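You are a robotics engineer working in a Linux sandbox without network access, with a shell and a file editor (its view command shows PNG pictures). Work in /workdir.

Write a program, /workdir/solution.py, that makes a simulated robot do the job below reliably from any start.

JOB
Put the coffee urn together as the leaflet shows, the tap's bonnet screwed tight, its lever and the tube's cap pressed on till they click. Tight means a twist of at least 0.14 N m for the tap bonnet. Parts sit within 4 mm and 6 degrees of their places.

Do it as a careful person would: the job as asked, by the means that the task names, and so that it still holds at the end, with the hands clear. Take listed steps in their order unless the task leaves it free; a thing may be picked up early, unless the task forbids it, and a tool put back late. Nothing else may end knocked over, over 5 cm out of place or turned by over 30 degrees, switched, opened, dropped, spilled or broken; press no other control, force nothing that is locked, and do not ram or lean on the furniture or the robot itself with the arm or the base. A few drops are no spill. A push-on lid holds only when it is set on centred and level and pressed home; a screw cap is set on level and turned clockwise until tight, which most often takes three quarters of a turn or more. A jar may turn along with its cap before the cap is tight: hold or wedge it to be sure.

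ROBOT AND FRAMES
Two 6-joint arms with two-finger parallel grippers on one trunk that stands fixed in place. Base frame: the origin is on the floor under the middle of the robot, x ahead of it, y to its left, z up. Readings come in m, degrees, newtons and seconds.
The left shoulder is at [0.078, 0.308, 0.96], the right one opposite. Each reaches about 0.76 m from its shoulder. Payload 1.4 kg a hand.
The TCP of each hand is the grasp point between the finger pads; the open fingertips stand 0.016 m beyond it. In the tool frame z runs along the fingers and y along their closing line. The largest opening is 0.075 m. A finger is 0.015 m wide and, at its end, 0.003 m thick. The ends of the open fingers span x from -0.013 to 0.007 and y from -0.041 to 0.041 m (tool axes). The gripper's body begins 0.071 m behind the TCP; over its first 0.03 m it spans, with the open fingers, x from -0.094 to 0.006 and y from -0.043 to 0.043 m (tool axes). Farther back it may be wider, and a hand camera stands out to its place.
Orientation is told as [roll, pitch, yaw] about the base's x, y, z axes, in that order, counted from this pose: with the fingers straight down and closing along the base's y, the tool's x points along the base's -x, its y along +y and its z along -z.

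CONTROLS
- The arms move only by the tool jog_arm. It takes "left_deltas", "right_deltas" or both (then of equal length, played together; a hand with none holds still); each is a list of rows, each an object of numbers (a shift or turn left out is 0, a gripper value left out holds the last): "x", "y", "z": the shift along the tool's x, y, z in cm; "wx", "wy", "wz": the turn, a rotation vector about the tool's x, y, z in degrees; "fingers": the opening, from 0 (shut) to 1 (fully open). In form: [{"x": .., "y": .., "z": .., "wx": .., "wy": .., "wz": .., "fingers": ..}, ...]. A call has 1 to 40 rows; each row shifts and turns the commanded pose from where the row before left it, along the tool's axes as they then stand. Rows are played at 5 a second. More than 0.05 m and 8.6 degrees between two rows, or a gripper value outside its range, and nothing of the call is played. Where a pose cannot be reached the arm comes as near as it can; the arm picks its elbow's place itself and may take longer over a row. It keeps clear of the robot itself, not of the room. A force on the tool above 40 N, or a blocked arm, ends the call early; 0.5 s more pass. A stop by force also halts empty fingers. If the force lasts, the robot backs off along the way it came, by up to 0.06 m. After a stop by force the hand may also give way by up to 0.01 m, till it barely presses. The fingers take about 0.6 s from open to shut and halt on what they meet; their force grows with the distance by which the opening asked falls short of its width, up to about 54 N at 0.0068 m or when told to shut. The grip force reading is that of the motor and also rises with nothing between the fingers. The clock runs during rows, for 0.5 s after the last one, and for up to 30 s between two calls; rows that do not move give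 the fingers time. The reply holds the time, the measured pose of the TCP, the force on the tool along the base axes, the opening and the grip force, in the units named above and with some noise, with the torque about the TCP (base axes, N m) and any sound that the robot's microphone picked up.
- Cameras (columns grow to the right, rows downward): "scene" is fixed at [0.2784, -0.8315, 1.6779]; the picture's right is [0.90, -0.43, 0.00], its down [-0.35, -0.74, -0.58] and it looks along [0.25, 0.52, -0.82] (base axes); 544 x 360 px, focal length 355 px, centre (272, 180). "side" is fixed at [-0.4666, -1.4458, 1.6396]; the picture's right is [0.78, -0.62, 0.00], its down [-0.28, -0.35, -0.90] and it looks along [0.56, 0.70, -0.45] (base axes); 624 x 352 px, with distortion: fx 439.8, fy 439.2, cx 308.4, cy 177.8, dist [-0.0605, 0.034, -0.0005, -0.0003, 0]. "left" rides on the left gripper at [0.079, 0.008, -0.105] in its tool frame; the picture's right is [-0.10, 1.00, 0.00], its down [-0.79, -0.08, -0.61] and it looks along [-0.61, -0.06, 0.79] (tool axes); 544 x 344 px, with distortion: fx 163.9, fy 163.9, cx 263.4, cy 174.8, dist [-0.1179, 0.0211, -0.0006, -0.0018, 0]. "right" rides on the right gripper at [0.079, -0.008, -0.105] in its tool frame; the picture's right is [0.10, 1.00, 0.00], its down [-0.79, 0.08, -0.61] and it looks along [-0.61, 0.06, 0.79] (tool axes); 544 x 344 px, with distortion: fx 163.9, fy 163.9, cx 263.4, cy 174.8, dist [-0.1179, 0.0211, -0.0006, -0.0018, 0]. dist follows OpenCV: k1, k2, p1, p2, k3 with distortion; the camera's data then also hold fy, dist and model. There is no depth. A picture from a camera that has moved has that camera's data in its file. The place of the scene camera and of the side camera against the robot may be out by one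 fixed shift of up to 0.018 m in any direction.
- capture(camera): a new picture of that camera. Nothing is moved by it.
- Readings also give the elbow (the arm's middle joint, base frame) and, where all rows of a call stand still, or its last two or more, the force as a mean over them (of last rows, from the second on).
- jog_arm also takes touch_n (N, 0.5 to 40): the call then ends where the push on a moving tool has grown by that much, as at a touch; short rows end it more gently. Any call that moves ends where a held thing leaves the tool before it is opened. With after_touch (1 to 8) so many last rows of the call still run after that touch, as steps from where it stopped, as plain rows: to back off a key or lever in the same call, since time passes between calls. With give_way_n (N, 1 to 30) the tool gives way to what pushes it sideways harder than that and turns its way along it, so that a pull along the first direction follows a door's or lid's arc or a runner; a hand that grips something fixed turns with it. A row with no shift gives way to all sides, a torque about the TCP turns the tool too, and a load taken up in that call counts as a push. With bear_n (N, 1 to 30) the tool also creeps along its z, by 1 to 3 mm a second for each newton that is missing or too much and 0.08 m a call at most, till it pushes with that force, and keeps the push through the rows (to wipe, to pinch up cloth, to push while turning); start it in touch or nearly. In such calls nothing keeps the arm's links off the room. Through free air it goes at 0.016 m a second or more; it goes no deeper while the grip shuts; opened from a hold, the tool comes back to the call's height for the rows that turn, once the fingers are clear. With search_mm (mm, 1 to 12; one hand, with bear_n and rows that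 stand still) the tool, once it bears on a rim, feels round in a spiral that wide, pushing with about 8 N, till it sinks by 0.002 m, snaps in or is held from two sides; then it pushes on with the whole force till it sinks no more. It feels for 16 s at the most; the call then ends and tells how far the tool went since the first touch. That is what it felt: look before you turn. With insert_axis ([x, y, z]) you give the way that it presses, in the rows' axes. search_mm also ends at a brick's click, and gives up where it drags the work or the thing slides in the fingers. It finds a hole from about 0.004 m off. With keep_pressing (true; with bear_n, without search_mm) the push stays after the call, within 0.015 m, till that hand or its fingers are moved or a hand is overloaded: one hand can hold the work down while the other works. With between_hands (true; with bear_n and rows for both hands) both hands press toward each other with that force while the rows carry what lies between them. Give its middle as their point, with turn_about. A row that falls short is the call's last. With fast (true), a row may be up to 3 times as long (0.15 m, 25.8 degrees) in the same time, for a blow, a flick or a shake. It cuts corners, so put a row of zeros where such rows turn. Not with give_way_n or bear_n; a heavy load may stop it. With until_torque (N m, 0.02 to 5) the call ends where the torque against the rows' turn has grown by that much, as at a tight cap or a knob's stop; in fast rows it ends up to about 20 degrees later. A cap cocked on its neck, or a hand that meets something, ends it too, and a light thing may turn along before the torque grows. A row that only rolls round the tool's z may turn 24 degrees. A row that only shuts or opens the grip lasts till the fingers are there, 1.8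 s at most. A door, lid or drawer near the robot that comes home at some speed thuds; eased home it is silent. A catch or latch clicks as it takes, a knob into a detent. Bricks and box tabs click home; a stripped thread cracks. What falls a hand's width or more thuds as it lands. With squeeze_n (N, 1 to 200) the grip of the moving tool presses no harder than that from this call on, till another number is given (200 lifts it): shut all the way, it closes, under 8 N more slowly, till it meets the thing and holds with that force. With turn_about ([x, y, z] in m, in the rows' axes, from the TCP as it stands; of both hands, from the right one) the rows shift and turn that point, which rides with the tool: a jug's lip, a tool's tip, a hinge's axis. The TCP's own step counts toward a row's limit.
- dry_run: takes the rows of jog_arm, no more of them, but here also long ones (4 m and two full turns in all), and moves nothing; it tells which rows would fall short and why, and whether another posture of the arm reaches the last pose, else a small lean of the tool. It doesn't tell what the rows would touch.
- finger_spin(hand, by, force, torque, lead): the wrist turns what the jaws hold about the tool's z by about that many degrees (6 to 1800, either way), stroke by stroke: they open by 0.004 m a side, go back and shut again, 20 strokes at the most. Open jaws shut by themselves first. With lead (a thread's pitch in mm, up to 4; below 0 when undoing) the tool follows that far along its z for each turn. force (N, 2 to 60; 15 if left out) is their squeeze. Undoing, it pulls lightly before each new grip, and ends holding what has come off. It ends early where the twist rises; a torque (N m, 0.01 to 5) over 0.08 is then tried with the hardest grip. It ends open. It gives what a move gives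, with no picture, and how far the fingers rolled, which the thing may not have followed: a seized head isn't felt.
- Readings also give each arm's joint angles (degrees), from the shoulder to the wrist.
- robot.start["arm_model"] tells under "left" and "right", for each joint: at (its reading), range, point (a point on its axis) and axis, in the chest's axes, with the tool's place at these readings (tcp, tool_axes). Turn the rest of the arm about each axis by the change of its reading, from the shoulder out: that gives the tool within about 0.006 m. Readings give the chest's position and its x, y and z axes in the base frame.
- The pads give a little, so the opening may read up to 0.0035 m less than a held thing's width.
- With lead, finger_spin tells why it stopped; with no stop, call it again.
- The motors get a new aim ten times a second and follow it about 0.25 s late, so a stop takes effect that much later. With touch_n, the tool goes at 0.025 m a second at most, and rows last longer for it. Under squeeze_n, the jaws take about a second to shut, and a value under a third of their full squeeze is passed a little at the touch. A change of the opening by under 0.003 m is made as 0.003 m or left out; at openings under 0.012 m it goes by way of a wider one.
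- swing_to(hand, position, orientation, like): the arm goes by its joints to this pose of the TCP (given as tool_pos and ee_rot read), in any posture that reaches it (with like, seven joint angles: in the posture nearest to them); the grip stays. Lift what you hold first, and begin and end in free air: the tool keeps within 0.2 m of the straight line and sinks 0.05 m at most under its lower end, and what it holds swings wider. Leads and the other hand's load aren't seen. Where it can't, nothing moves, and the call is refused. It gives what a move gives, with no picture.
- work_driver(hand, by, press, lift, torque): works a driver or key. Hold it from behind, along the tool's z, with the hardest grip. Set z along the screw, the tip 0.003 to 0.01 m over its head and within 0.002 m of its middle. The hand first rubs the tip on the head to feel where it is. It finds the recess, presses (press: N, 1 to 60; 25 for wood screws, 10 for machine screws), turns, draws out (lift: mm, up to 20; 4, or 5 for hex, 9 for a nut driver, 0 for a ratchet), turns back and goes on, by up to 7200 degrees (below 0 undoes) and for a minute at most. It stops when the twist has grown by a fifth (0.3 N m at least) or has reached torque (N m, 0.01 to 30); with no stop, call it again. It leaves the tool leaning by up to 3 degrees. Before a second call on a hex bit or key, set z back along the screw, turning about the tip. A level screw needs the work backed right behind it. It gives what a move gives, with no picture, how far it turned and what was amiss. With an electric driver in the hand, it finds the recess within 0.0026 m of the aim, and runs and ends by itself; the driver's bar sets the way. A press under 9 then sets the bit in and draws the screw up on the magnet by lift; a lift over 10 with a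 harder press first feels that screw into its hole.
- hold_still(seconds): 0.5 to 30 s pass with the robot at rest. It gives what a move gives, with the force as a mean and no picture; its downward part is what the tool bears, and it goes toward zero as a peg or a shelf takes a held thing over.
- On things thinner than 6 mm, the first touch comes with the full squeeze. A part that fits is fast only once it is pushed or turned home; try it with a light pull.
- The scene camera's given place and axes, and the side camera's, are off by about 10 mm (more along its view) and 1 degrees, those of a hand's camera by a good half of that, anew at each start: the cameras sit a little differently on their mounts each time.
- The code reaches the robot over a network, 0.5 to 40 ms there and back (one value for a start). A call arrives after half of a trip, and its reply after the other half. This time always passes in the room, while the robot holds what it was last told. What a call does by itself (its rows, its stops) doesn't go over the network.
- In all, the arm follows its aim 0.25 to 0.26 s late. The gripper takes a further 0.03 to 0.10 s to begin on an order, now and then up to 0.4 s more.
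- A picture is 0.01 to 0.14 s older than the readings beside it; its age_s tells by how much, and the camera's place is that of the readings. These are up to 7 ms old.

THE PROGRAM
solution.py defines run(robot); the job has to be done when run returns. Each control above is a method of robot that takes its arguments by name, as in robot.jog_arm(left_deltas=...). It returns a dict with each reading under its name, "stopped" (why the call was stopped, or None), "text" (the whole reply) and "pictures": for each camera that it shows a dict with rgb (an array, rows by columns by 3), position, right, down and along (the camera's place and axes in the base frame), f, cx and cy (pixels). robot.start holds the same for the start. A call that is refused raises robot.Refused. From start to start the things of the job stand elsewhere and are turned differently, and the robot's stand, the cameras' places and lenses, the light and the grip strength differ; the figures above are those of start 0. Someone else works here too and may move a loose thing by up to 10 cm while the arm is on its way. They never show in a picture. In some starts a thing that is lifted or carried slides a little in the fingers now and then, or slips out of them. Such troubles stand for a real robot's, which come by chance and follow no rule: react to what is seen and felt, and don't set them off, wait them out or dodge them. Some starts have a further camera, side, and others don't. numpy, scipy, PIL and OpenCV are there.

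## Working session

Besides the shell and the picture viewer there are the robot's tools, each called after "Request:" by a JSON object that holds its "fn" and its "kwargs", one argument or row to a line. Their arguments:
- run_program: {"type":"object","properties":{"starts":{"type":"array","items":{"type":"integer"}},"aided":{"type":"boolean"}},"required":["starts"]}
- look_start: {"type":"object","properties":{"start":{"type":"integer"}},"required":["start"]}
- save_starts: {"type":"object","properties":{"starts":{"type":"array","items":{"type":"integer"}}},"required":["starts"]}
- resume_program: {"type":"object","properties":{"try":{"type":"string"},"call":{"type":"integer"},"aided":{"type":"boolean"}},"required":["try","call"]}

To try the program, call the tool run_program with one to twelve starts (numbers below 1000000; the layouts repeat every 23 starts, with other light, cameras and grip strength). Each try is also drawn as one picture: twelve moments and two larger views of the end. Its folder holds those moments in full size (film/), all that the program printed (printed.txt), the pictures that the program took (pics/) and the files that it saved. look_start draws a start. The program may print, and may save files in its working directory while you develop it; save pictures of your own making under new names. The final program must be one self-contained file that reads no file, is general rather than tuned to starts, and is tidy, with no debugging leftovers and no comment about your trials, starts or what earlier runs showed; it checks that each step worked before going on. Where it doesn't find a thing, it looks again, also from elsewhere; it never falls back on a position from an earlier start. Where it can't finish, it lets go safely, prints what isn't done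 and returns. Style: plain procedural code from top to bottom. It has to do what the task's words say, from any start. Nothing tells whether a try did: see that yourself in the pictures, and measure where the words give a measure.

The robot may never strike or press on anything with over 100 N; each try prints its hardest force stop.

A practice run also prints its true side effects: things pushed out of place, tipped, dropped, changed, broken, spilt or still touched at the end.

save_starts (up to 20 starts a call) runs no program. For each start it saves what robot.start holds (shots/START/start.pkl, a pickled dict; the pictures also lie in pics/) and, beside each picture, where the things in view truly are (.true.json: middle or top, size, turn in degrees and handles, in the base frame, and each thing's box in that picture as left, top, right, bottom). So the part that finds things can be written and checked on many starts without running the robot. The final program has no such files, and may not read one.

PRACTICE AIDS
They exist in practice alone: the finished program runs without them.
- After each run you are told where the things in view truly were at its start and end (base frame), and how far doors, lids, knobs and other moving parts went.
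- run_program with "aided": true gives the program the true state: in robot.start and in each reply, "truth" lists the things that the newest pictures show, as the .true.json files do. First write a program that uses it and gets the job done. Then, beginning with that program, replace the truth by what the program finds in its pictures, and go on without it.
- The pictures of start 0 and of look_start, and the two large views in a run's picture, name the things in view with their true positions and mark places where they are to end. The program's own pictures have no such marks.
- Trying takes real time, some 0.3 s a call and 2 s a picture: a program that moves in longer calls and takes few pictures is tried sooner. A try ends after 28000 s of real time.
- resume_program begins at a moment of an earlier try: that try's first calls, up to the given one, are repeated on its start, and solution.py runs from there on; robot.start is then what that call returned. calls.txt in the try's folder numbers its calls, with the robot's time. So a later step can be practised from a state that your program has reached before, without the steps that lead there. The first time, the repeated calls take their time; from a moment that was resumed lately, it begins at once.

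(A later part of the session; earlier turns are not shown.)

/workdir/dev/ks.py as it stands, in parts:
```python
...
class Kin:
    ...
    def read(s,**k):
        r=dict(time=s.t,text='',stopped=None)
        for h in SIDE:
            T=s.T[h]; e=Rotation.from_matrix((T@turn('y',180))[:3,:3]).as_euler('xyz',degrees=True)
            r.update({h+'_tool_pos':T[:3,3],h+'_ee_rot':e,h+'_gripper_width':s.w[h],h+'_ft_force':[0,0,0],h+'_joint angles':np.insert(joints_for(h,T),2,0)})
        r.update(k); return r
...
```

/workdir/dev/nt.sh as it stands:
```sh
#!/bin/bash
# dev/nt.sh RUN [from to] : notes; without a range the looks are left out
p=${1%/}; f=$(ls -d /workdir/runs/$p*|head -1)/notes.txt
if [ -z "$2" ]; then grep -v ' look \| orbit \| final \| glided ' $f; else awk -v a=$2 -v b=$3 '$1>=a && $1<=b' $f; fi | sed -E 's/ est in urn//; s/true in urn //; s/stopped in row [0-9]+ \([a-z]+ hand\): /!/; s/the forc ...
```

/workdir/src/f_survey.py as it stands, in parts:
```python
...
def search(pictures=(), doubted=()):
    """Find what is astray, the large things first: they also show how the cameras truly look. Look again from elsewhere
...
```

```bash
cd /workdir && W=260 dev/nt.sh 065_start430 125 265 | head -70
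```

```text
125 218s look left urn 0.82/252/0 board 1.00/71/0 spring 0.79/14/0 lever 1.00/23/0 tube 0.98/57/0 bonnet 1.00/19/0 cap 1.00/14/0 stem 0.88/52/0 basket 0.91/22/0 lid 0.98/83/0 
126 218s look right urn 0.76/280/0 board 1.00/42/0 spring 0.78/9/0 lever 1.00/15/0 tube 0.97/39/0 bonnet 1.00/20/0 cap 1.00/19/0 stem 0.81/94/0 basket 0.98/64/0 plate 1.00/62/1 lid 0.92/37/1 
130 225s look left spring 1.00/20/2 urn 0.97/69/0 board 1.00/90/0 lever 0.95/38/0 tube 0.96/45/0 bonnet 1.00/16/1 cap 0.86/14/0 stem 0.95/20/0 plate 0.78/27/0 lid 0.94/111/0 
132 227s look left spring 1.00/30/0 !urn 1.00/42/2 board 0.99/93/2 lever 1.00/20/0 tube 0.65/34/0 bonnet 0.96/23/0 cap 0.86/14/0 plate 0.80/15/0 lid 0.98/107/0 
137 232s look left !urn 0.95/39/1 board 0.98/98/2 lever 0.94/34/0 tube 0.62/76/0 bonnet 0.96/23/0 cap 1.00/14/0 plate 0.71/14/0 lid 0.96/108/0 | held err [-0.1 -2.7 -1.3] tilt est 0.1 true 0
137 232s TAKEN left pitch 30  spring [262. -197.7 57.3] tilt 0.1 | [260.2 -198. ] z [56. 72.] tilt 0 yaw 29 F [0.2, -1.1, -1.2] w 15.5 
139 237s look left urn 0.76/171/1 board 1.00/29/0 lever 0.95/21/0 tube 0.99/75/0 bonnet 1.00/24/0 cap 1.00/17/0 stem 0.97/71/0 basket 0.89/53/0 plate 1.00/41/0 lid 0.91/90/0 | held err [0.9 -2.2 -1.8] tilt est 0.4 true 0
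141 240s look left urn 0.89/175/1 board 1.00/12/0 tube 0.66/205/1 bonnet 1.00/38/0 cap 1.00/21/0 stem 0.87/78/1 basket 0.86/49/0 plate 0.89/45/0 lid 0.88/58/0 | held err [-0.5 -2.7 -1.6] tilt est 0.2 true 1
142 241s glided -0.0 0.3 0.7
143 241s look left urn 0.88/164/1 board 1.00/13/0 tube 0.73/224/0 bonnet 1.00/38/0 cap 1.00/21/0 stem 0.88/78/0 basket 0.84/49/0 plate 0.89/45/0 lid 0.91/57/0 | held err [-0.7 -2.2 -1.4] tilt est 0.3 true 1
144 242s glided -0.3 0.1 -0.9
145 242s look left urn 0.90/162/0 board 1.00/15/0 tube 0.66/247/0 bonnet 1.00/39/0 cap 1.00/21/0 stem 0.90/78/0 basket 0.83/47/0 plate 0.89/45/0 lid 0.88/56/0 | held err [-0.1 -2.6 -0.9] tilt est 0.3 true 1
146 243s glided 0.3 -0.6 -0.0
147 244s glided -0.1 -0.9 -0.2
148 246s glided 7.0 0.6 6.5
148 246s aligned  spring up 34 est 6.4 0.6 true 5.6 -0.6 tilt 0 pitch 31
150 248s lowered left 16.1  spring [148.8 1.9 131.6] tilt 4.2 | [149.7 1.5] z [129. 149.] tilt 9 yaw 45 F [-1.9, -0.1, 0.2] w 15.5 !
151 248s look left urn 0.86/192/1 tube 0.87/138/0 bonnet 1.00/41/0 cap 1.00/23/0 stem 0.87/83/0 basket 0.82/57/0 plate 0.89/45/0 lid 0.97/37/0 | held err [-1.7 -1. -0.5] tilt est 4.1 true 9
153 250s look left urn 0.87/201/2 tube 0.82/105/1 bonnet 1.00/39/0 cap 1.00/23/0 stem 0.83/82/0 basket 0.82/61/0 plate 0.85/46/0 lid 0.95/40/0 | held err [-1.7 -1.3 -0.4] tilt est 3.3 true 10
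154 252s glided 0.4 -0.1 0.6
155 252s look left urn 0.88/164/0 board 1.00/14/0 tube 0.68/231/0 bonnet 1.00/38/0 cap 1.00/21/0 stem 0.96/78/0 basket 0.87/47/0 plate 0.87/45/0 lid 0.91/55/0 | held err [-1.9 -1.8 -0.4] tilt est 0.0 true 13
156 253s glided -1.0 -0.2 1.8
157 253s look left urn 0.90/157/0 board 0.94/17/0 tube 0.62/241/0 bonnet 1.00/39/0 cap 1.00/21/0 stem 0.90/78/0 basket 0.81/47/0 plate 0.84/45/0 lid 0.91/55/0 | held err [-1.1 -1.7 -0.1] tilt est 0.4 true 14
158 254s glided 0.6 0.8 0.1
159 255s glided 0.1 -0.0 0.1
160 256s glided -1.1 -0.6 0.1
160 256s aligned  spring up 28 est -3.1 -0.6 true -7.2 -0.7 tilt 13 pitch 30
161 258s lowered left -0.5  spring [168.5 -0.7 114.5] tilt 0.3 | [169.5 -1.3] z [112. 133.] tilt 14 yaw 45 F [-2.1, 0.4, -0.4] w 15.5 
162 258s look left urn 0.93/148/0 board 1.00/23/0 tube 0.70/290/0 bonnet 0.98/41/0 cap 1.00/23/0 stem 0.82/80/0 basket 0.81/43/0 plate 0.80/45/0 lid 0.84/56/0 | held err [-1.5 -1.1 -0.5] tilt est 0.5 true 14
164 260s LET GO  spring [168.5 -0.8 114.6] tilt 0.3 | [169.5 -1.3] z [110. 132.] tilt 17 yaw 44
165 260s look left urn 0.82/153/1 spring 0.56/9/1 board 1.00/20/0 tube 0.64/243/1 bonnet 1.00/35/0 cap 1.00/20/0 stem 0.90/78/0 basket 0.88/34/0 plate 0.93/44/0 lid 0.88/56/0 
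168 266s look left urn 0.82/252/0 board 1.00/71/0 lever 1.00/23/0 tube 1.00/57/0 bonnet 1.00/19/0 cap 1.00/14/0 stem 0.91/54/0 basket 0.96/26/0 lid 1.00/83/0 
169 266s look right urn 0.77/277/1 board 1.00/41/1 lever 0.87/15/0 tube 1.00/39/0 bonnet 1.00/20/0 cap 1.00/19/0 stem 0.84/94/0 basket 1.00/64/0 plate 1.00/62/1 lid 0.92/37/1 
173 274s look left bonnet 0.96/50/1 urn 0.89/156/2 board 1.00/33/1 lever 0.88/17/2 tube 0.96/77/2 cap 1.00/32/0 stem 0.85/101/0 basket 0.79/63/0 plate 0.87/52/0 lid 0.97/65/0 
175 276s look left bonnet 0.88/41/2 urn 0.72/111/2 board 1.00/25/0 tube 0.95/126/1 cap 0.72/36/1 stem 0.79/99/0 basket 0.68/63/0 plate 0.82/49/1 lid 0.84/69/0 
180 282s look left !bonnet 0.52/44/3 urn 0.64/143/2 board 1.00/19/2 tube 0.86/14/1 cap 0.82/38/1 stem 0.80/100/1 basket 0.75/65/0 plate 0.88/40/0 lid 0.87/71/0 | held err [-1.8 -1.3 -0.7] tilt est 0.2 true 0
180 282s TAKEN left pitch 45  bonnet [127.9 73.7 35.3] tilt 0.3 | [129.1 73.5] z [34. 52.] tilt 0 yaw -77 F [1.0, 0.0, -1.2] w 41.9 
182 286s look left urn 0.76/176/0 tube 1.00/63/0 bonnet 0.90/50/0 cap 1.00/15/0 stem 0.92/66/0 basket 0.82/51/0 plate 0.82/38/0 lid 0.95/66/0 | held err [-1. -1.7 -1.3] tilt est 5.6 true 5
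184 288s look left bonnet 0.68/50/2 urn 0.86/196/2 tube 0.91/150/1 cap 1.00/23/0 stem 0.88/80/0 basket 0.76/55/0 plate 0.74/46/0 lid 0.85/33/1 | held err [-1.5 -0.6 -0.5] tilt est 0.7 true 1
185 290s glided 0.8 -0.0 0.9
186 290s look left bonnet 0.68/50/1 urn 0.84/196/1 tube 0.89/158/0 cap 1.00/23/0 stem 0.85/80/0 basket 0.76/58/0 plate 0.91/44/0 lid 0.85/33/0 | held err [-1.8 -1. -0.5] tilt est 0.1 true 0
187 291s glided 0.3 -0.1 0.9
188 291s look left bonnet 0.66/50/1 urn 0.87/196/0 tube 0.90/182/0 cap 1.00/23/0 stem 0.91/80/0 basket 0.80/55/0 plate 0.84/44/0 lid 0.85/33/0 | held err [-2.2 -1.4 -0.4] tilt est 0.3 true 0
189 292s glided -0.2 -0.3 -1.2
190 293s glided -0.4 -1.0 -0.3
191 295s glided 0.6 0.8 -0.0
191 295s aligned  bonnet up 22 est 0.1 0.7 true -5.0 -0.2 tilt 0 pitch 45
193 298s lowered left 12.2  bonnet [159.8 1.4 120. ] tilt 1.6 | [160.9 -0.3] z [119. 139.] tilt 2 yaw -107 F [0.4, -0.3, -1.0] w 41.9 !
194 298s look left bonnet 0.57/51/0 urn 0.88/195/2 tube 0.90/217/1 cap 1.00/24/0 stem 0.91/80/0 basket 0.92/51/0 plate 0.83/42/0 lid 0.91/33/0 | held err [-2. -0.3 0.2] tilt est 1.5 true 2
196 300s look left bonnet 0.71/51/0 urn 0.83/205/1 tube 0.86/147/0 cap 1.00/23/0 stem 0.97/80/0 basket 0.75/61/0 plate 0.73/45/0 lid 0.85/33/0 | held err [-2.3 -0.6 -0.1] tilt est 0.9 true 1
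197 301s glided 0.4 -1.0 0.3
198 301s look left bonnet 0.67/51/0 urn 0.86/196/0 tube 0.89/170/0 cap 1.00/23/0 stem 0.97/80/0 basket 0.79/56/0 plate 0.73/44/0 lid 0.85/27/0 | held err [-1.7 -0.5 0.2] tilt est 0.4 true 0
199 302s glided -0.8 0.5 1.3
200 302s look left bonnet 0.67/51/0 urn 0.82/194/2 tube 0.90/184/1 cap 1.00/23/0 stem 0.89/80/0 basket 0.75/53/0 plate 0.80/44/0 lid 0.86/28/1 | held err [-2.1 -0.4 0.7] tilt est 0.1 true 1
201 304s glided 0.1 0.3 -1.4
202 305s glided 0.4 0.1 0.2
203 306s glided 3.0 -0.7 3.6
203 306s aligned  bonnet up 26 est 1.0 -0.7 true -6.4 -0.1 tilt 1 pitch 46
205 309s lowered left 11.4  bonnet [158.6 0.3 119.4] tilt 2.6 | [160.9 -0.3] z [118. 139.] tilt 3 yaw -107 F [-0.3, 0.6, 1.0] w 41.9 !
206 309s look left bonnet 0.63/51/0 urn 0.85/201/1 tube 0.88/223/0 cap 1.00/24/0 stem 0.88/80/0 basket 0.85/53/0 plate 0.86/42/0 lid 0.93/30/0 | held err [-2.3 -0.4 -0.1] tilt est 2.6 true 3
208 312s look left bonnet 0.76/50/0 urn 0.81/208/1 tube 0.86/140/0 cap 1.00/23/0 stem 0.89/80/0 basket 0.82/61/0 plate 0.82/45/0 lid 0.79/29/0 | held err [-2.7 -0.5 0. ] tilt est 2.4 true 3
209 313s glided 0.9 -0.7 1.1
210 313s look left bonnet 0.82/51/0 urn 0.86/199/3 tube 0.89/156/1 cap 1.00/23/2 stem 0.94/80/0 basket 0.75/61/0 plate 0.80/45/0 lid 0.80/30/0 | held err [-2.1 -0.7 -0.1] tilt est 0.3 true 1
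211 315s glided -0.5 0.0 -0.4
212 315s look left bonnet 0.82/51/0 urn 0.89/197/0 tube 0.91/182/0 cap 1.00/23/0 stem 0.95/80/0 basket 0.81/54/0 plate 0.83/46/0 lid 0.83/29/0 | held err [-2.8 -0.9 0.5] tilt est 0.4 true 0
213 316s glided -0.4 -1.2 0.4
214 317s glided 0.3 0.3 -0.2
215 318s glided 1.1 0.9 1.9
215 318s aligned  bonnet up 24 est 2.1 0.8 true -5.0 -0.2 tilt 1 pitch 46
217 321s lowered left 11.9  bonnet [158.9 1.1 119.7] tilt 1.7 | [161.3 1.1] z [119. 139.] tilt 3 yaw -108 F [-0.9, 0.2, 0.3] w 41.9 !
```

```bash
cd /workdir && cat src/g_handle.py
```

```text
# ---------------------------------------------------------------- taking hold

# Where the pads hold a thing: height on its axis, its width there, how far beyond the TCP (mm); and the squeeze (N).
GRIPS = {PLUNGER: (48, 9.2, 9, 40), SPRING: (11.5, 16.6, 11, 50), BONNET: (11.5, 42.5, 11, 40), LEVER: (11, 19.4, 11, 50), GLASS: (169, 12, 10, 45),
         CAP: (16, 29.2, 8, 50), STEM: (181, 9.8, 7, 50), BASKET: (62, 18, 7, 50), SPREADER: (13.5, 31.5, 12, 40), LID: (41, 35, 9, 50)}
LOWER_GRIPS = {GLASS: [125, 88], STEM: [140, 80, 45]}   # where else a long thing may be held once it has fallen over
PITCHES, HEADINGS = np.r_[0:50:5, 50:65:2.5, 65:81:5], np.arange(0.0, 360, 10)


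def all_holds(name, pose):
    """The tool's poses in the axes of a thing that it holds, by pitch and heading.
    A thing that lies may be taken from either end; the fingertips stay off the table."""
    height, _, beyond, _ = GRIPS[name]
    heights, pitches = ([height] + LOWER_GRIPS.get(name, []), np.r_[-135:-20:5, 25:136:5]) if lies(pose) else ([height], PITCHES)
    holds = pointing(HEADINGS[None, :], pitches[:, None]) @ shift(0.002, 0, -beyond / 1000)
    tools = np.concatenate([pose @ shift(z=height / 1000) @ holds for height in heights])
    tips = carry(tools, np.array([[-0.005, 0, 0.016], [0.004, 0, 0.016]]))[..., 2].min(-1)
    return inverse(pose) @ shift(z=np.maximum(carry(pose, SKINS[name])[:, 2].min() + 0.001 - tips, 0)) @ tools


def gape(name):
    """The opening with which the fingers go round a thing."""
    return GRIPS[name][1] / 1000 + 0.016


def backed(tool, distance):
    """The tool drawn back square to its closing line, half along the fingers and half upward."""
    return tool @ shift(*np.moveaxis(distance * unit(tool[..., 2, :3] * [1, 0, 1] - [0, 0, 1]), -1, 0))


def ease(hand, tools, solids, width):
    """How comfortably the arm passes through each row of tool poses: up to 2, below 0 where its margins are short, and -1 where it has none."""
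    q = aim(hand, tools)
    joints = slack(q).min(-1)
    merit, able = np.full(joints.shape, -1.0), joints > 0
    if able.any():
        balls = hand_balls(width)
        far = length(balls[:, :3]) > 0.045 + width / 4
        body, tips = (clearance(hand, q[able].reshape(-1, 6), solids, b).reshape(-1, q.shape[-2]).min(1) for b in (balls[far], balls[~far]))
        twist = (np.abs(q[able][:, 0, 4] - 90) + np.abs(q[able][:, 0, 5])) / 1000
        short = np.clip(np.min([joints[able] / 3, body / 0.004, tips / 0.001], 0), 0, 1) - 1
        merit[able] = np.where(short < 0, short, np.minimum(joints[able] / 25, 1) + np.minimum(body / 0.025, 1) - twist)
    return merit


def ease_of_taking(hand, name, pose, holds, away=()):
    """For a thing that stands at this pose, perhaps with some others thought away."""
    tools, solids = pose @ holds, room({name: pose, **dict.fromkeys(away)})
    return ease(hand, np.stack([tools, shift(z=0.035) @ tools, backed(tools, 0.045)], -3), solids, gape(name))


def varied(merit):
    """After a setback, chance has a say among the good choices."""
    return merit + (merit > 0.5) * RANDOM.uniform(0, 0.15 * NOW["setbacks"], merit.shape)


def approach(hand, name, hold, width):
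    """Go, looking twice on the way, till the open fingers stand round a thing."""
    def goal():
        return pose_of(name) @ hold

    park(OTHER[hand], 45)
    set_fingers(hand, width)
    views = aim(hand, np.array([backed(goal(), far) @ turn("y", -more) for far in (0.13, 0.1, 0.07) for more in (0, 15)] + [backed(goal(), 0.045)]))
    travel(hand, views[np.argmax(np.minimum(clearance(hand, views, room(), tool_balls(hand)), 0.02))])
    expect(hand, name)
    travel(hand, aim(hand, backed(goal(), 0.04)), 0.01)
    expect(hand, name)
    glide(hand, backed(goal(), 0.008))
    glide(hand, goal())


def seat_in_fingers(hand, name):
    """The pads have centred the thing and set it square to their closing line."""
    hand_over(name, hand)
    HELD[hand], height = name, (inverse(POSE[name]) @ shift(-0.002, 0, GRIPS[name][2] / 1000))[2, 3]
    closing = POSE[name][1, :3]
    lean = unit(np.cross(UP, closing))
    centred = POSE[name] @ shift(z=height) @ nudge(np.r_[0, 0, 0, -closing[2] * lean]) @ shift(z=-height)
    centred[1, 3] = 0
    fixed = np.array([np.r_[closing, 0, 0, 0] / 0.0002, np.r_[0, 0, 0, lean] / 0.005])
    add_doubt(name, doubt(0.5, 0.5, 1, 0) + 400 * np.linalg.pinv(fixed.T @ fixed))
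    correct(hand, name, centred, fixed.T @ fixed)


def holding(hand):
    return abs(1000 * opening(hand) - GRIPS[HELD[hand]][1] + 1) < 4


def check_hold(hand):
    """If the thing has slipped out, it is to be sought below the hand."""
    if not holding(hand):
        name = HELD[hand]
        ASTRAY.add(name)
        DROPPED.add(name)
        believe(name, upright(pose_of(name)), doubt(20, 0.3, 0.1, 0))
        let_go(hand, None)
        raise Trouble(f"the {name} has slipped out of the {hand} hand")


def take(hand, name, hold):
    approach(hand, name, hold, gape(name))
    set_fingers(hand, 0, squeeze_n=GRIPS[name][3])
    seat_in_fingers(hand, name)
    check_hold(hand)
    glide(hand, shift(z=0.035) @ tool_pose(hand), 0.012)
    check_hold(hand)
    look(hand, name)


def let_go(hand, carrier):
    name = HELD.pop(hand)
    hand_over(name, carrier)
    set_fingers(hand, gape(name))
    slide(hand, backed(tool_pose(hand), 0.045))


def upright(pose):
    return standing(pose[0, 3], pose[1, 3], bearing(pose[:, 0]))


def place_for(hand, places):
    """The first of these poses for the held thing that suits the hold, turned as suits best, and from how high it has to be let go."""
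    name, solids = HELD[hand], room()
    for drop in (0, 0.008, 0.02, 0.04):
        for place in places:
            poses = place @ turn("z", HEADINGS)
            tools = shift(z=drop) @ poses @ inverse(POSE[name])
            merit = varied(ease(hand, np.stack([tools, shift(z=0.035) @ tools, backed(tools, 0.045)], -3), solids, gape(name)))
            merit[distances(solids, carry(shift(z=0.012) @ poses, SKINS[name])).min(1) < 0.01] = -1
            if merit.max() > 0.5:
                return poses[merit.argmax()], drop
    raise Trouble(f"there is no free place for the {name}")


def set_down(hand, places):
    name, (pose, drop) = HELD[hand], place_for(hand, places)
    travel(hand, aim(hand, shift(z=drop + 0.035) @ pose @ inverse(POSE[name])))
    check_hold(hand)
    look(hand, name)
    glide(hand, shift(z=drop + 0.008) @ pose @ inverse(POSE[name]))
    lower(hand, shift(z=drop - 0.002) @ pose @ inverse(POSE[name]))
    let_go(hand, None)
    believe_resting(name, pose)
    expect(hand, name)


def free_places(name, hands, keep_off=()):
    """Poses on the table for a thing, the best first: far from all others and from the balls to keep off, and handy for these hands.
    It stands (but the sight tube is too slender), or else it lies across the last of these arms."""
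    radius = length(SKINS[name][:, :2]).max()
    spots = standing(*np.mgrid[0:1:0.02, -1:1:0.02].reshape(2, -1))
    reach = np.array([length(spots[:, :2, 3] - shoulder(hand)[:2]) for hand in hands])
    usable = (on_table(spots[:, :3, 3]) > min(radius - 0.01, 0.045)) & (reach.min(0) > 0.27) & (reach.max(0) < 0.62)
    spots, reach = spots[usable], reach[:, usable]
    axis = spots[:, None, :3, 3] + UP * np.array([0.01, 0.06, 0.11])[:, None]
    others = solids_of({other: pose for other, pose in placed_things().items() if other != name})
    gap = distances(others, axis).min(1)
    for ball in keep_off:
        gap = np.minimum(gap, length(axis - ball[:3]).min(1) - ball[3])
    gap -= max(radius + 0.012, 0.04)
    order = np.argsort(np.abs(reach - 0.44).max(0) - 4 * np.minimum(gap, 0.05))
    spots = spots[order[gap[order] > 0]]
    lying = [spot @ turn("z", bearing(spot[:3, 3] - shoulder(hands[-1])) + across) @ rest(name, *RESTS[name][0])
             for spot in spots[:120:4] for across in (-100, 100)]
    return list(spots[:40]) * (name != GLASS) + lying * (name not in WIDE)


def set_aside(name, also_for=(), keep_off=(), suits=lambda place: True):
    """Move a thing to a free place that suits, where these hands can take it too. False if there is no way."""
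    holds = all_holds(name, pose_of(name))
    for hand in (nearer_hand(name), OTHER[nearer_hand(name)]):
        taking, places = ease_of_taking(hand, name, pose_of(name), holds), free_places(name, [hand, *also_for], keep_off)
        for k, place in enumerate(places if taking.max() > 0 else ()):
            merit = varied(np.minimum(taking, ease_of_taking(hand, name, place, holds).max(1, keepdims=True)) + 0.1 * taking)
            if merit.max() > 0.5 and suits(place):
                take(hand, name, holds.reshape(-1, 4, 4)[merit.argmax()])
                set_down(hand, places[k:])
                return True
    return False


def nearer_hand(name):
    return min(SIDE, key=lambda hand: length(pose_of(name)[:3, 3] - shoulder(hand)))


def stroke_lid_near():
    """Stroke the lid a little toward the nearer hand: the fingertips catch at the foot of its dome. False if there is no way."""
    pose, hand = pose_of(LID), nearer_hand(LID)
    way = unit((shoulder(hand) - pose[:3, 3]) * [1, 1, 0])
    headings, pitches = np.reshape(np.meshgrid(np.arange(-30, 31, 10), PITCHES), (2, -1))
    holds = turn("z", bearing(way) - bearing(pose[:, 0])) @ shift(0.07, 0, 0.021) @ pointing(180 + headings, pitches) @ shift(-0.004, 0, -0.016)
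    merit = ease_of_taking(hand, LID, pose, holds) - (pitches + np.abs(headings)) / 200
    if merit.max() < 0 or distances(room({LID: None}), carry(shift(*(0.015 * way + 0.012 * UP)) @ pose, SKINS[LID])).min() < 0.005:
        return False
    approach(hand, LID, holds[merit.argmax()], 0.014)
    lower(hand, shift(z=-0.007) @ tool_pose(hand))
    tow(hand, shift(*np.linspace(0 * way, 0.045 * way, 9).T) @ tool_pose(hand), -13)
    believe(LID, shift(*0.008 * way) @ pose_of(LID), doubt(5, 0.3, 0.1, 0))
    glide(hand, backed(tool_pose(hand), 0.07))
    expect(hand, LID)
    return True
```

```bash
cd /workdir && cat src/f_survey.py
```

```text
# ---------------------------------------------------------------- looking round

def station(hand, outward):
    """Joint angles high above all things, from which the hand's camera looks down over the table."""
    tool = shift(*shoulder(hand)) @ turn("z", SIDE[hand] * outward) @ shift(0.29, 0, 0.15) @ pointing(0, 24)
    return joints_for(hand, tool)


def park(hand, outward):
    """Go to this station, or to the nearest one that has room for the hand's load."""
    q = station(hand, outward + np.array([0, 15, -15, 30, -30, 45, -45, 60, 75]))
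    travel(hand, q[np.argmax(np.minimum(clearance(hand, q, room(arm=OTHER[hand]), tool_balls(hand)), 0.03))])


def look_round(outward_angles):
    """Pictures from both hands, each at these stations."""
    pictures = []
    for hand in SIDE:
        if hand not in HELD:
            set_fingers(hand, 0.014)
        park(hand, outward_angles[-1])
    for hand in SIDE:
        for outward in outward_angles:
            park(hand, outward)
            pictures.append(photograph(hand))
    return pictures


def viewpoints(hand, point, distance):
    """Joint angles, clear of everything, from which the hand's camera sees the point from this far; and the camera's places."""
    tools = pointing(np.arange(0.0, 360, 15), np.arange(-10.0, 61, 10)[:, None]).reshape(-1, 4, 4)
    camera = POSE[f"{hand} camera"]
    tools[:, :3, 3] = point - carry(tools @ camera, distance * unit(np.array([[0, -0.45, 1]])))[:, 0]
    q, eyes, solids = aim(hand, tools), (tools @ camera)[:, :3, 3], room(arm=OTHER[hand])
    usable = (slack(q) > 3) & (eyes[:, 2] > point[2] + 0.2 * distance) & ~hidden(solids, point + 0.02 * UP, eyes)
    usable[usable] = clearance(hand, q[usable], solids, tool_balls(hand)) > 0.03
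    return q[usable], eyes[usable]


def look_about(point):
    """Pictures of a place from near by, from several sides."""
    pictures, taken = [], np.array([[0.0, 0.0, 9.0]])
    for hand in [hand for hand in SIDE if hand not in HELD]:
        park(OTHER[hand], 45)
        q, eyes = viewpoints(hand, point, 0.3)
        for _ in range(min(2, len(q))):
            k = np.argmax(np.minimum(length(eyes[:, None] - taken).min(1), 0.2) + 0.5 * eyes[:, 2] - length(q - angles(hand)) / 2000)
            travel(hand, q[k], 0.03)
            pictures.append(photograph(hand))
            taken = np.r_[taken, eyes[k:k + 1]]
    return pictures


def nearest_first(pictures, name):
    def distance(picture):
        recall(picture)
        return length(relative(picture["camera"], name)[0][:3, 3])
    return sorted(pictures, key=distance)


def agreement(name, pose, covariance, pictures, solids):
    """How well the thing would agree with the nearest pictures if it stood about at this pose."""
    kept, shares = keep_beliefs(), []
    believe(name, pose, covariance)
    for picture in nearest_first(pictures, name):
        recall(picture)
        found = trial(picture, name, solids) if len(shares) < 4 else None
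        shares += [found["share"]] if found else []
    restore_beliefs(kept)
    return (sum(shares) + 0.3) / (len(shares) + 0.6)


def confirm(names, pictures, solids=None):
    """Correct the filter by these things, taking the clearest views first. Gives for each camera the shares of the edges that agree."""
    def clearness(view):
        recall(view[0])
        found = trial(*view, solids)
        return (found["share"] - SEEN) * np.sqrt(found["count"]) if found else -np.inf

    shares = {picture["camera"]: [] for picture in pictures}
    for picture, name in sorted([(picture, name) for picture in pictures for name in names], key=clearness, reverse=True):
        recall(picture)
        shares[picture["camera"]].append(observe(picture, name, solids))
    return shares


def realign(hand, pictures):
    """Learn an arm's errors anew from the things on the table."""
    names = [name for name in SEARCH if sure(name) and ON[name] is None]
    doubt_the_arm(hand)
    for name in names:
        add_doubt(name, doubt(3, 0, 0, 0, POSE[name]))
    confirm(names, [picture for picture in pictures if ON[picture["camera"]] == hand])


def urn_yaw(pictures):
    """By how much the urn has to be turned for its tap and handles to agree best with the pictures."""
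    yaws, merit = np.arange(0.0, 360, 3), np.zeros(120)
    samples = edge_samples(SHAPES[URN][len(URN_BODY):], 0.007)
    for picture in pictures:
        recall(picture)
        poses = relative(picture["camera"], URN)[0] @ turn("z", yaws)
        scores, shows, _ = edge_scores(picture, samples, poses, 2)
        for k in np.flatnonzero(shows.any(1)):
            merit[k] += ((scores[k] - 0.15) * shows[k] * unhidden(picture, URN, samples, poses[k])).sum()
    return yaws[merit.argmax()]


def loaded_board():
    return SHAPES[BOARD] + [solid for name, pose in ON_BOARD.items() if ON.get(name, BOARD) == BOARD for solid in placed(SHAPES[name], pose)]


# How a thing is sought: the grid's step, how far two pictures may differ about its place (m), the turns to try,
# and the share of its edges that must agree.
SEARCH = {URN: (0.012, 0.036, [0.0], 0.6), SPREADER: (0.008, 0.016, [0.0], 0.7), LID: (0.008, 0.016, [0.0], 0.7), BASKET: (0.006, 0.012, [0.0], 0.62),
          LEAFLET: (0.025, 0.0, np.arange(-150.0, 20, 7), 0.68), BOARD: (0.014, 0.014, np.arange(0.0, 360, 10), 0.6),
          STEM: (0.006, 0.006, [0.0], 0.6), CAP: (0.005, 0.005, [0.0], 0.78), BONNET: (0.005, 0.005, [0.0], 0.78)}


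def find(name, pictures):
    step, blur, yaws, enough = SEARCH[name]
    solids = {URN: URN_BODY, BOARD: loaded_board()}.get(name, SHAPES[name])
    candidates = seek(name, pictures, URN_BASE if name == URN else solids, step, yaws, blur)
    if name in POSE:
        candidates.append(upright(pose_of(name)))
    covariance = doubt(1000 * (blur + step / 2), 0.3, 0.1, (yaws[1] - yaws[0]) * 0.6 if len(yaws) > 1 else 0)
    merits = [agreement(name, pose, covariance, pictures, solids) for pose in candidates]
    if max(merits, default=0) > enough - 0.02 * NOW["setbacks"]:
        believe(name, candidates[int(np.argmax(merits))], covariance)
        shares = confirm([name], pictures, solids)
        if name == URN:
            believe(URN, POSE[URN] @ turn("z", urn_yaw(pictures)), doubt(5, 0.3, 0.1, 4))
            shares = confirm([URN], pictures)
        if name == BOARD:
            for part in [part for part in ON_BOARD if part not in ON]:
                believe(part, ON_BOARD[part], doubt(0.7, 0.3, 0.5, 2 * (part == LEVER)), BOARD)
        ASTRAY.discard(name)
        for hand in SIDE if name in (URN, SPREADER, LID, BOARD) else ():
            own = np.array(shares[f"{hand} camera"])
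            if (own < ABSENT).sum() >= max(2, (own >= SEEN).sum()):
                realign(hand, pictures)
    take_readings(NOW["reading"])


# How a part may come to rest: the lean of its axis, and its turn about that axis.
ASKEW, PROPPED = ([(lean, 0) for lean in range(2, most, 2)] for most in (30, 90))
RESTS = {PLUNGER: [(99, 0), (90, 0)], SPRING: [(90, 0)], BONNET: [(90, 0)], LEVER: [(98, 0), (90, 90)], CAP: [(90, 0)],
         GLASS: [(90, 0)] * 20 + PROPPED, STEM: [(97, 0)] * 20 + PROPPED, BASKET: ASKEW, SPREADER: ASKEW, LID: ASKEW}


def over(name, points):
    """Which of the points lie over the body of the urn or of the board."""
    x, y, _ = np.abs(carry(inverse(pose_of(name)), points)).T
    half_x, half_y, _, radius, _ = SHAPES[name][0]["size"]
    return (x < half_x) & (y < half_y) & (np.hypot(x, y) < radius)


def rest(name, lean, spin):
    """The pose of a part that rests so on the spot below its middle."""
    pose = turn("y", lean) @ turn("z", spin) @ shift(z=-HEIGHT[name] / 2)
    return shift(z=-carry(pose, SKINS[name])[:, 2].min()) @ pose


def believe_resting(name, pose):
    believe(name, pose, doubt(4, 0.3, 0.1, 4 * (lies(pose) or name == LEVER), pose))


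def resting(name, place, spread, count):
    """Random poses within reach in which a part may have come to rest round this place: on the table, the board or the urn."""
    rests = [rest(name, *way) for way in [(0, 0)] * min(len(RESTS[name]), 4) + RESTS[name]]
    spots = standing(*place[:2], RANDOM.uniform(0, 360, count)) @ standing(RANDOM.exponential(spread, count), 0, RANDOM.uniform(0, 360, count), 0)
    if sure(BOARD):
        spots[:, 2, 3] += over(BOARD, spots[:, :3, 3]) * RANDOM.choice([HEIGHT[BOARD], ON_BOARD.get(name, shift())[2, 3]], count)
    if sure(URN) and name in INNER:
        spots[:, 2, 3] += over(URN, spots[:, :3, 3]) * (SEATS[name][0][2, 3] + RANDOM.uniform(-15, SEATS[name][1] + 20, count) / 1000)
    return (spots @ RANDOM.choice(rests, count))[np.min([length(spots[:, :2, 3] - shoulder(hand)[:2]) for hand in SIDE], 0) < 0.85]


def rests_freely(poses):
    """Which poses are those of a part that lies or stands on the table or the board, and leans on nothing."""
    return (poses[..., 2, 3] < TABLE + 0.05) & ((poses[..., 2, 2] < 0.01) | (poses[..., 2, 2] > 0.9999))


def support(name, pictures, poses, step):
    """How well the part would agree with the pictures at each of these poses."""
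    agree, view = sum((likeness(picture, SHAPES[name], poses, step) for picture in pictures), np.zeros((2, len(poses))))
    return agree / (view + 1.5)


def likeliest(name, pictures, poses, step):
    """The few unlike poses, among these or near them, that agree best with the pictures. Edges that were there from the start don't count."""
    for fineness, count in ((step, 100), (0.6 * step, 4)):
        merit = support(name, pictures, poses, fineness) - np.maximum(support(name, NOW["bare"], poses, fineness), 0)
        ends, best = carry(poses, np.outer([0, max(HEIGHT[name], 0.06)], UP)), []
        for _ in range(count):
            best.append(poses[merit.argmax()])
            merit[length(ends - ends[merit.argmax()]).max(1) < 3 * step] = -9
        poses = np.repeat(best, 150, 0)
        middles = shift(*(poses @ shift(z=HEIGHT[name] / 2))[:, :3, 3].T)
        poses = middles @ standing(*RANDOM.normal(0, [[step], [step], [700 * step]], (3, len(poses))), 0) @ inverse(middles) @ poses
    return best


def settle(name, pose, pictures):
    """Believe a part to rest about at this pose and fit it to the nearest pictures. Gives the share of its edges that then agree,
    and none if it would be inside another thing."""
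    level = rests_freely(pose)
    believe_resting(name, pose) if level else believe(name, pose, doubt(3, 3, 3, 0))
    used, shares = [], []
    for picture in nearest_first(pictures, name):
        recall(picture)
        used += [picture] if len(used) < 5 and observe(picture, name) >= 0 else []
    for picture in used:
        recall(picture)
        shares += [found["share"] for found in [trial(picture, name)] if found]
    if level and np.mean(distances(room({name: None}), carry(shift(z=0.005) @ POSE[name], SKINS[name])) < 0) > 0.2:
        return 0.0
    return (sum(shares) + 0.1) / (len(shares) + 0.4) + 0.03 * level


def recover(name, pictures):
    """Seek a part that was lost, however it may lie now: first far round its last place, then from close by."""
    last = [pose_of(name)] + [pose_of(URN) @ SEATS[name][0] @ shift(z=(name in FASTENED) * SEATS[name][2] / 1000)] * int(off_seat(name)[0] < 20)
    best, middle = last[0], np.array([[0, 0, HEIGHT[name] / 2]])
    for spread, count, step in ((0.1, 120000, 0.006), (0.008, 20000, 0.003)):
        place = carry(best, middle)
        pictures += look_about(np.r_[place[0, :2], TABLE + 0.02 + 0.24 * over(URN, place)])
        poses, candidates, merits = resting(name, place[0], spread, count), last + [best], []
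        for chosen, props in ((poses[rests_freely(poses)], ()), (poses[~rests_freely(poses)], (URN,) + INNER)):
            rest_of = [unexplained(picture, props if name in INNER else (BOARD,)) for picture in pictures[-11:]]
            candidates += likeliest(name, rest_of, chosen, step) if len(chosen) else []
        for pose in candidates:
            kept = keep_beliefs()
            merits.append(settle(name, pose, pictures))
            restore_beliefs(kept)
        best, found = candidates[int(np.argmax(merits))], max(merits) > 0.68 - 0.02 * NOW["setbacks"]
        if found:
            believe_resting(name, best)
        take_readings(NOW["reading"])
    if found:
        settle(name, best, pictures)
        ASTRAY.discard(name)
        take_readings(NOW["reading"])


def search(pictures=(), doubted=()):
    """Find what is astray, the large things first: they also show how the cameras truly look. Look again from elsewhere
    if need be. A thing that is only doubted stays where it was unless it is found at another place. Gives the pictures."""
    pictures = list(pictures)
    ASTRAY.update(doubted)
    for stations in ([-40, 0, 45], [-20, 20, 70], [-50, -10, 35]):
        if ASTRAY:
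            pictures += look_round(stations) + [photograph("scene")]
            lost = [name for name in GRIPS if name in ASTRAY and name in POSE and name not in doubted]
            for name in [name for name in SEARCH if name in ASTRAY and name not in lost]:
                find(name, pictures)
            ASTRAY.difference_update(doubted)
            for name in lost:
                recover(name, pictures)
    ASTRAY.discard(LEAFLET)
    return pictures


def survey():
    pictures = [prepare(hand, NOW["robot"].start["pictures"][hand]) for hand in SIDE]
    for picture, hand in zip(pictures, SIDE):
        observe(picture, hand)
        mask_the_hand(picture)
    ASTRAY.update(SEARCH)
    NOW["bare"] = [unexplained(picture) for picture in search(pictures)[-7:]]
    take_readings(NOW["reading"])


def note_the_table():
    """The table is known to be there between the things that stand on it."""
    points = np.concatenate([carry(pose, SKINS[name]) for name, pose in placed_things().items()])
    NOW["table"] = ConvexHull(points[points[:, 2] < TABLE + 0.03, :2]).equations


def on_table(points):
    """How far within the table's known part the points lie."""
    return -(points[..., :2] @ NOW["table"][:, :2].T + NOW["table"][:, 2]).max(-1)


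def slipping(name, down, across, degrees):
    """The covariance of a thing that may slide (mm) and swivel between the pads."""
    gravity = np.r_[pose_of(ON[name])[2, :3] * [1, 0, 1], 0, 0, 0] * down / 1000
    to_thing = adjoint(inverse(POSE[name]) @ shift(z=GRIPS[name][2] / 1000))
    return to_thing @ (np.diag([across / 1000, 0, across / 1000, 0, np.radians(degrees), 0]) ** 2 + np.outer(gravity, gravity)) @ to_thing.T


def watch_load(picture, name):
    """Follow a thing between the pads. It may have slid down, and perhaps swivelled, which only the long things show well."""
    add_doubt(name, doubt(0.1, 0.1, 0.1, 0) + slipping(name, 0.2, 0.1, 0.4))
    below = {LEVER: -1, BONNET: 0.4, CAP: 0.4, BASKET: 0.6, SPREADER: 0.6, LID: 0.6}.get(name, 0.85)
    moves = [(slipping(name, 5, 0.3, 0.7), 0.85), (slipping(name, 5, 0.5, 4), below), (slipping(name, 5, 2, 12), below)]
    return np.nan if name == SPRING else observe(picture, name, IN_HAND.get(name), moves)


def look(hand, *first):
    """Take a picture with the hand's camera and correct the filter by all that it shows, these things first.
    Gives for each thing the share of its edges that agree."""
    picture, shares = photograph(hand), {}
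    in_sight = [name for name in SHAPES if sure(name) and name != LEAFLET and (ON[name] != URN or name in (BONNET, LEVER, GLASS, CAP))]
    for name in dict.fromkeys(list(first) + in_sight):
        solids = UP_CLOSE.get(name) if length(relative(hand, name)[0][:3, 3]) < 0.2 and not lies(pose_of(name)) else None
        moves = [(doubt(3, 0, 0, 2) if name == URN else doubt(8, 0, 0, 0, POSE[name]), 0.85)] * (name in first and ON[name] is None)
        shares[name] = watch_load(picture, name) if ON[name] == hand else observe(picture, name, solids, moves)
    return shares


def lose(name):
    ASTRAY.add(name)
    raise Trouble(f"the {name} is not where it was")


def expect(hand, name):
    """Less is asked of the urn: it mirrors what is round it."""
    if not look(hand, name)[name] >= (0.75 * SEEN if name == URN else SEEN):
        lose(name)


def sight(hand, name, point, toward, enough):
    """Make sure of a thing by a look or two at this point of it, on the way toward these joint angles. False if it is not there."""
    (q, eyes), shares = viewpoints(hand, point, 0.28), []
    while len(q) and len(shares) < 2 and not any(share >= enough for share in shares):
        k = np.argmin(length(q - toward))
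        travel(hand, q[k])
        shares.append(look(hand, name)[name])
        q, eyes = (v[length(eyes - eyes[k]) > 0.1] for v in (q, eyes))
    return not (shares and all(share < enough for share in shares))


def take_stock():
    """Go up and look over the table; seek anew what is not where it was."""
    for hand in SIDE:
        park(hand, 0)
    left, right = look("left"), look("right")
    doubted = {name for name in left if ON[name] is None and POSE[name][2, 3] < TABLE + 0.005 and np.fmax(left[name], right[name]) < SEEN}
    search(doubted=doubted | {ON[name] for name in ASTRAY if ON.get(name) == BOARD})
    if not sure(URN):
        raise Trouble("the urn is not found")
    if "table" not in NOW:
        note_the_table()
```

```bash
cd /workdir && cat > /tmp/al.py <<'E'
import re,glob,collections
rows=collections.defaultdict(list)
for f in sorted(glob.glob('runs/0[4-6]*_start*/notes.txt')):
    L=open(f).read().splitlines()
    ev=[l for l in L if ' aligned ' in l or 'LET GO' in l or 'TROUBLE' in l]
    for i,l in enumerate(ev):
        m=re.search(r'aligned\s+(\w+) up (-?\d+) est (\S+) (\S+) true (\S+) (\S+) tilt (\d+)',l)
        if m:
            ok=i+1<len(ev) and 'LET GO' in ev[i+1]
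            rows[m[1]].append((float(m[2]),(float(m[3])**2+float(m[4])**2)**.5,ok,f.split('/')[1],l.split()[0]))
for k,v in rows.items():
    print(k,len(v),'fail',sum(not r[2] for r in v), ' beside>4: ok',sum(r[2] for r in v if r[1]>4),'fail',sum(not r[2] for r in v if r[1]>4), ' 3..4: ok',sum(r[2] for r in v if 3<r[1]<=4),'fail',sum(not r[2] for r in v if 3<r[1]<=4))
    print('    ',[(r[0],round(r[1],1),r[3],r[4]) for r in v if r[1]>4 and r[2]][:6])
E
python3 /tmp/al.py | cut -c1-250; grep -h "LET GO  spring" runs/06[0-5]*_start*/notes.txt | awk '{print}' | cut -c1-120 | head -50
```

```text
(no output)
```

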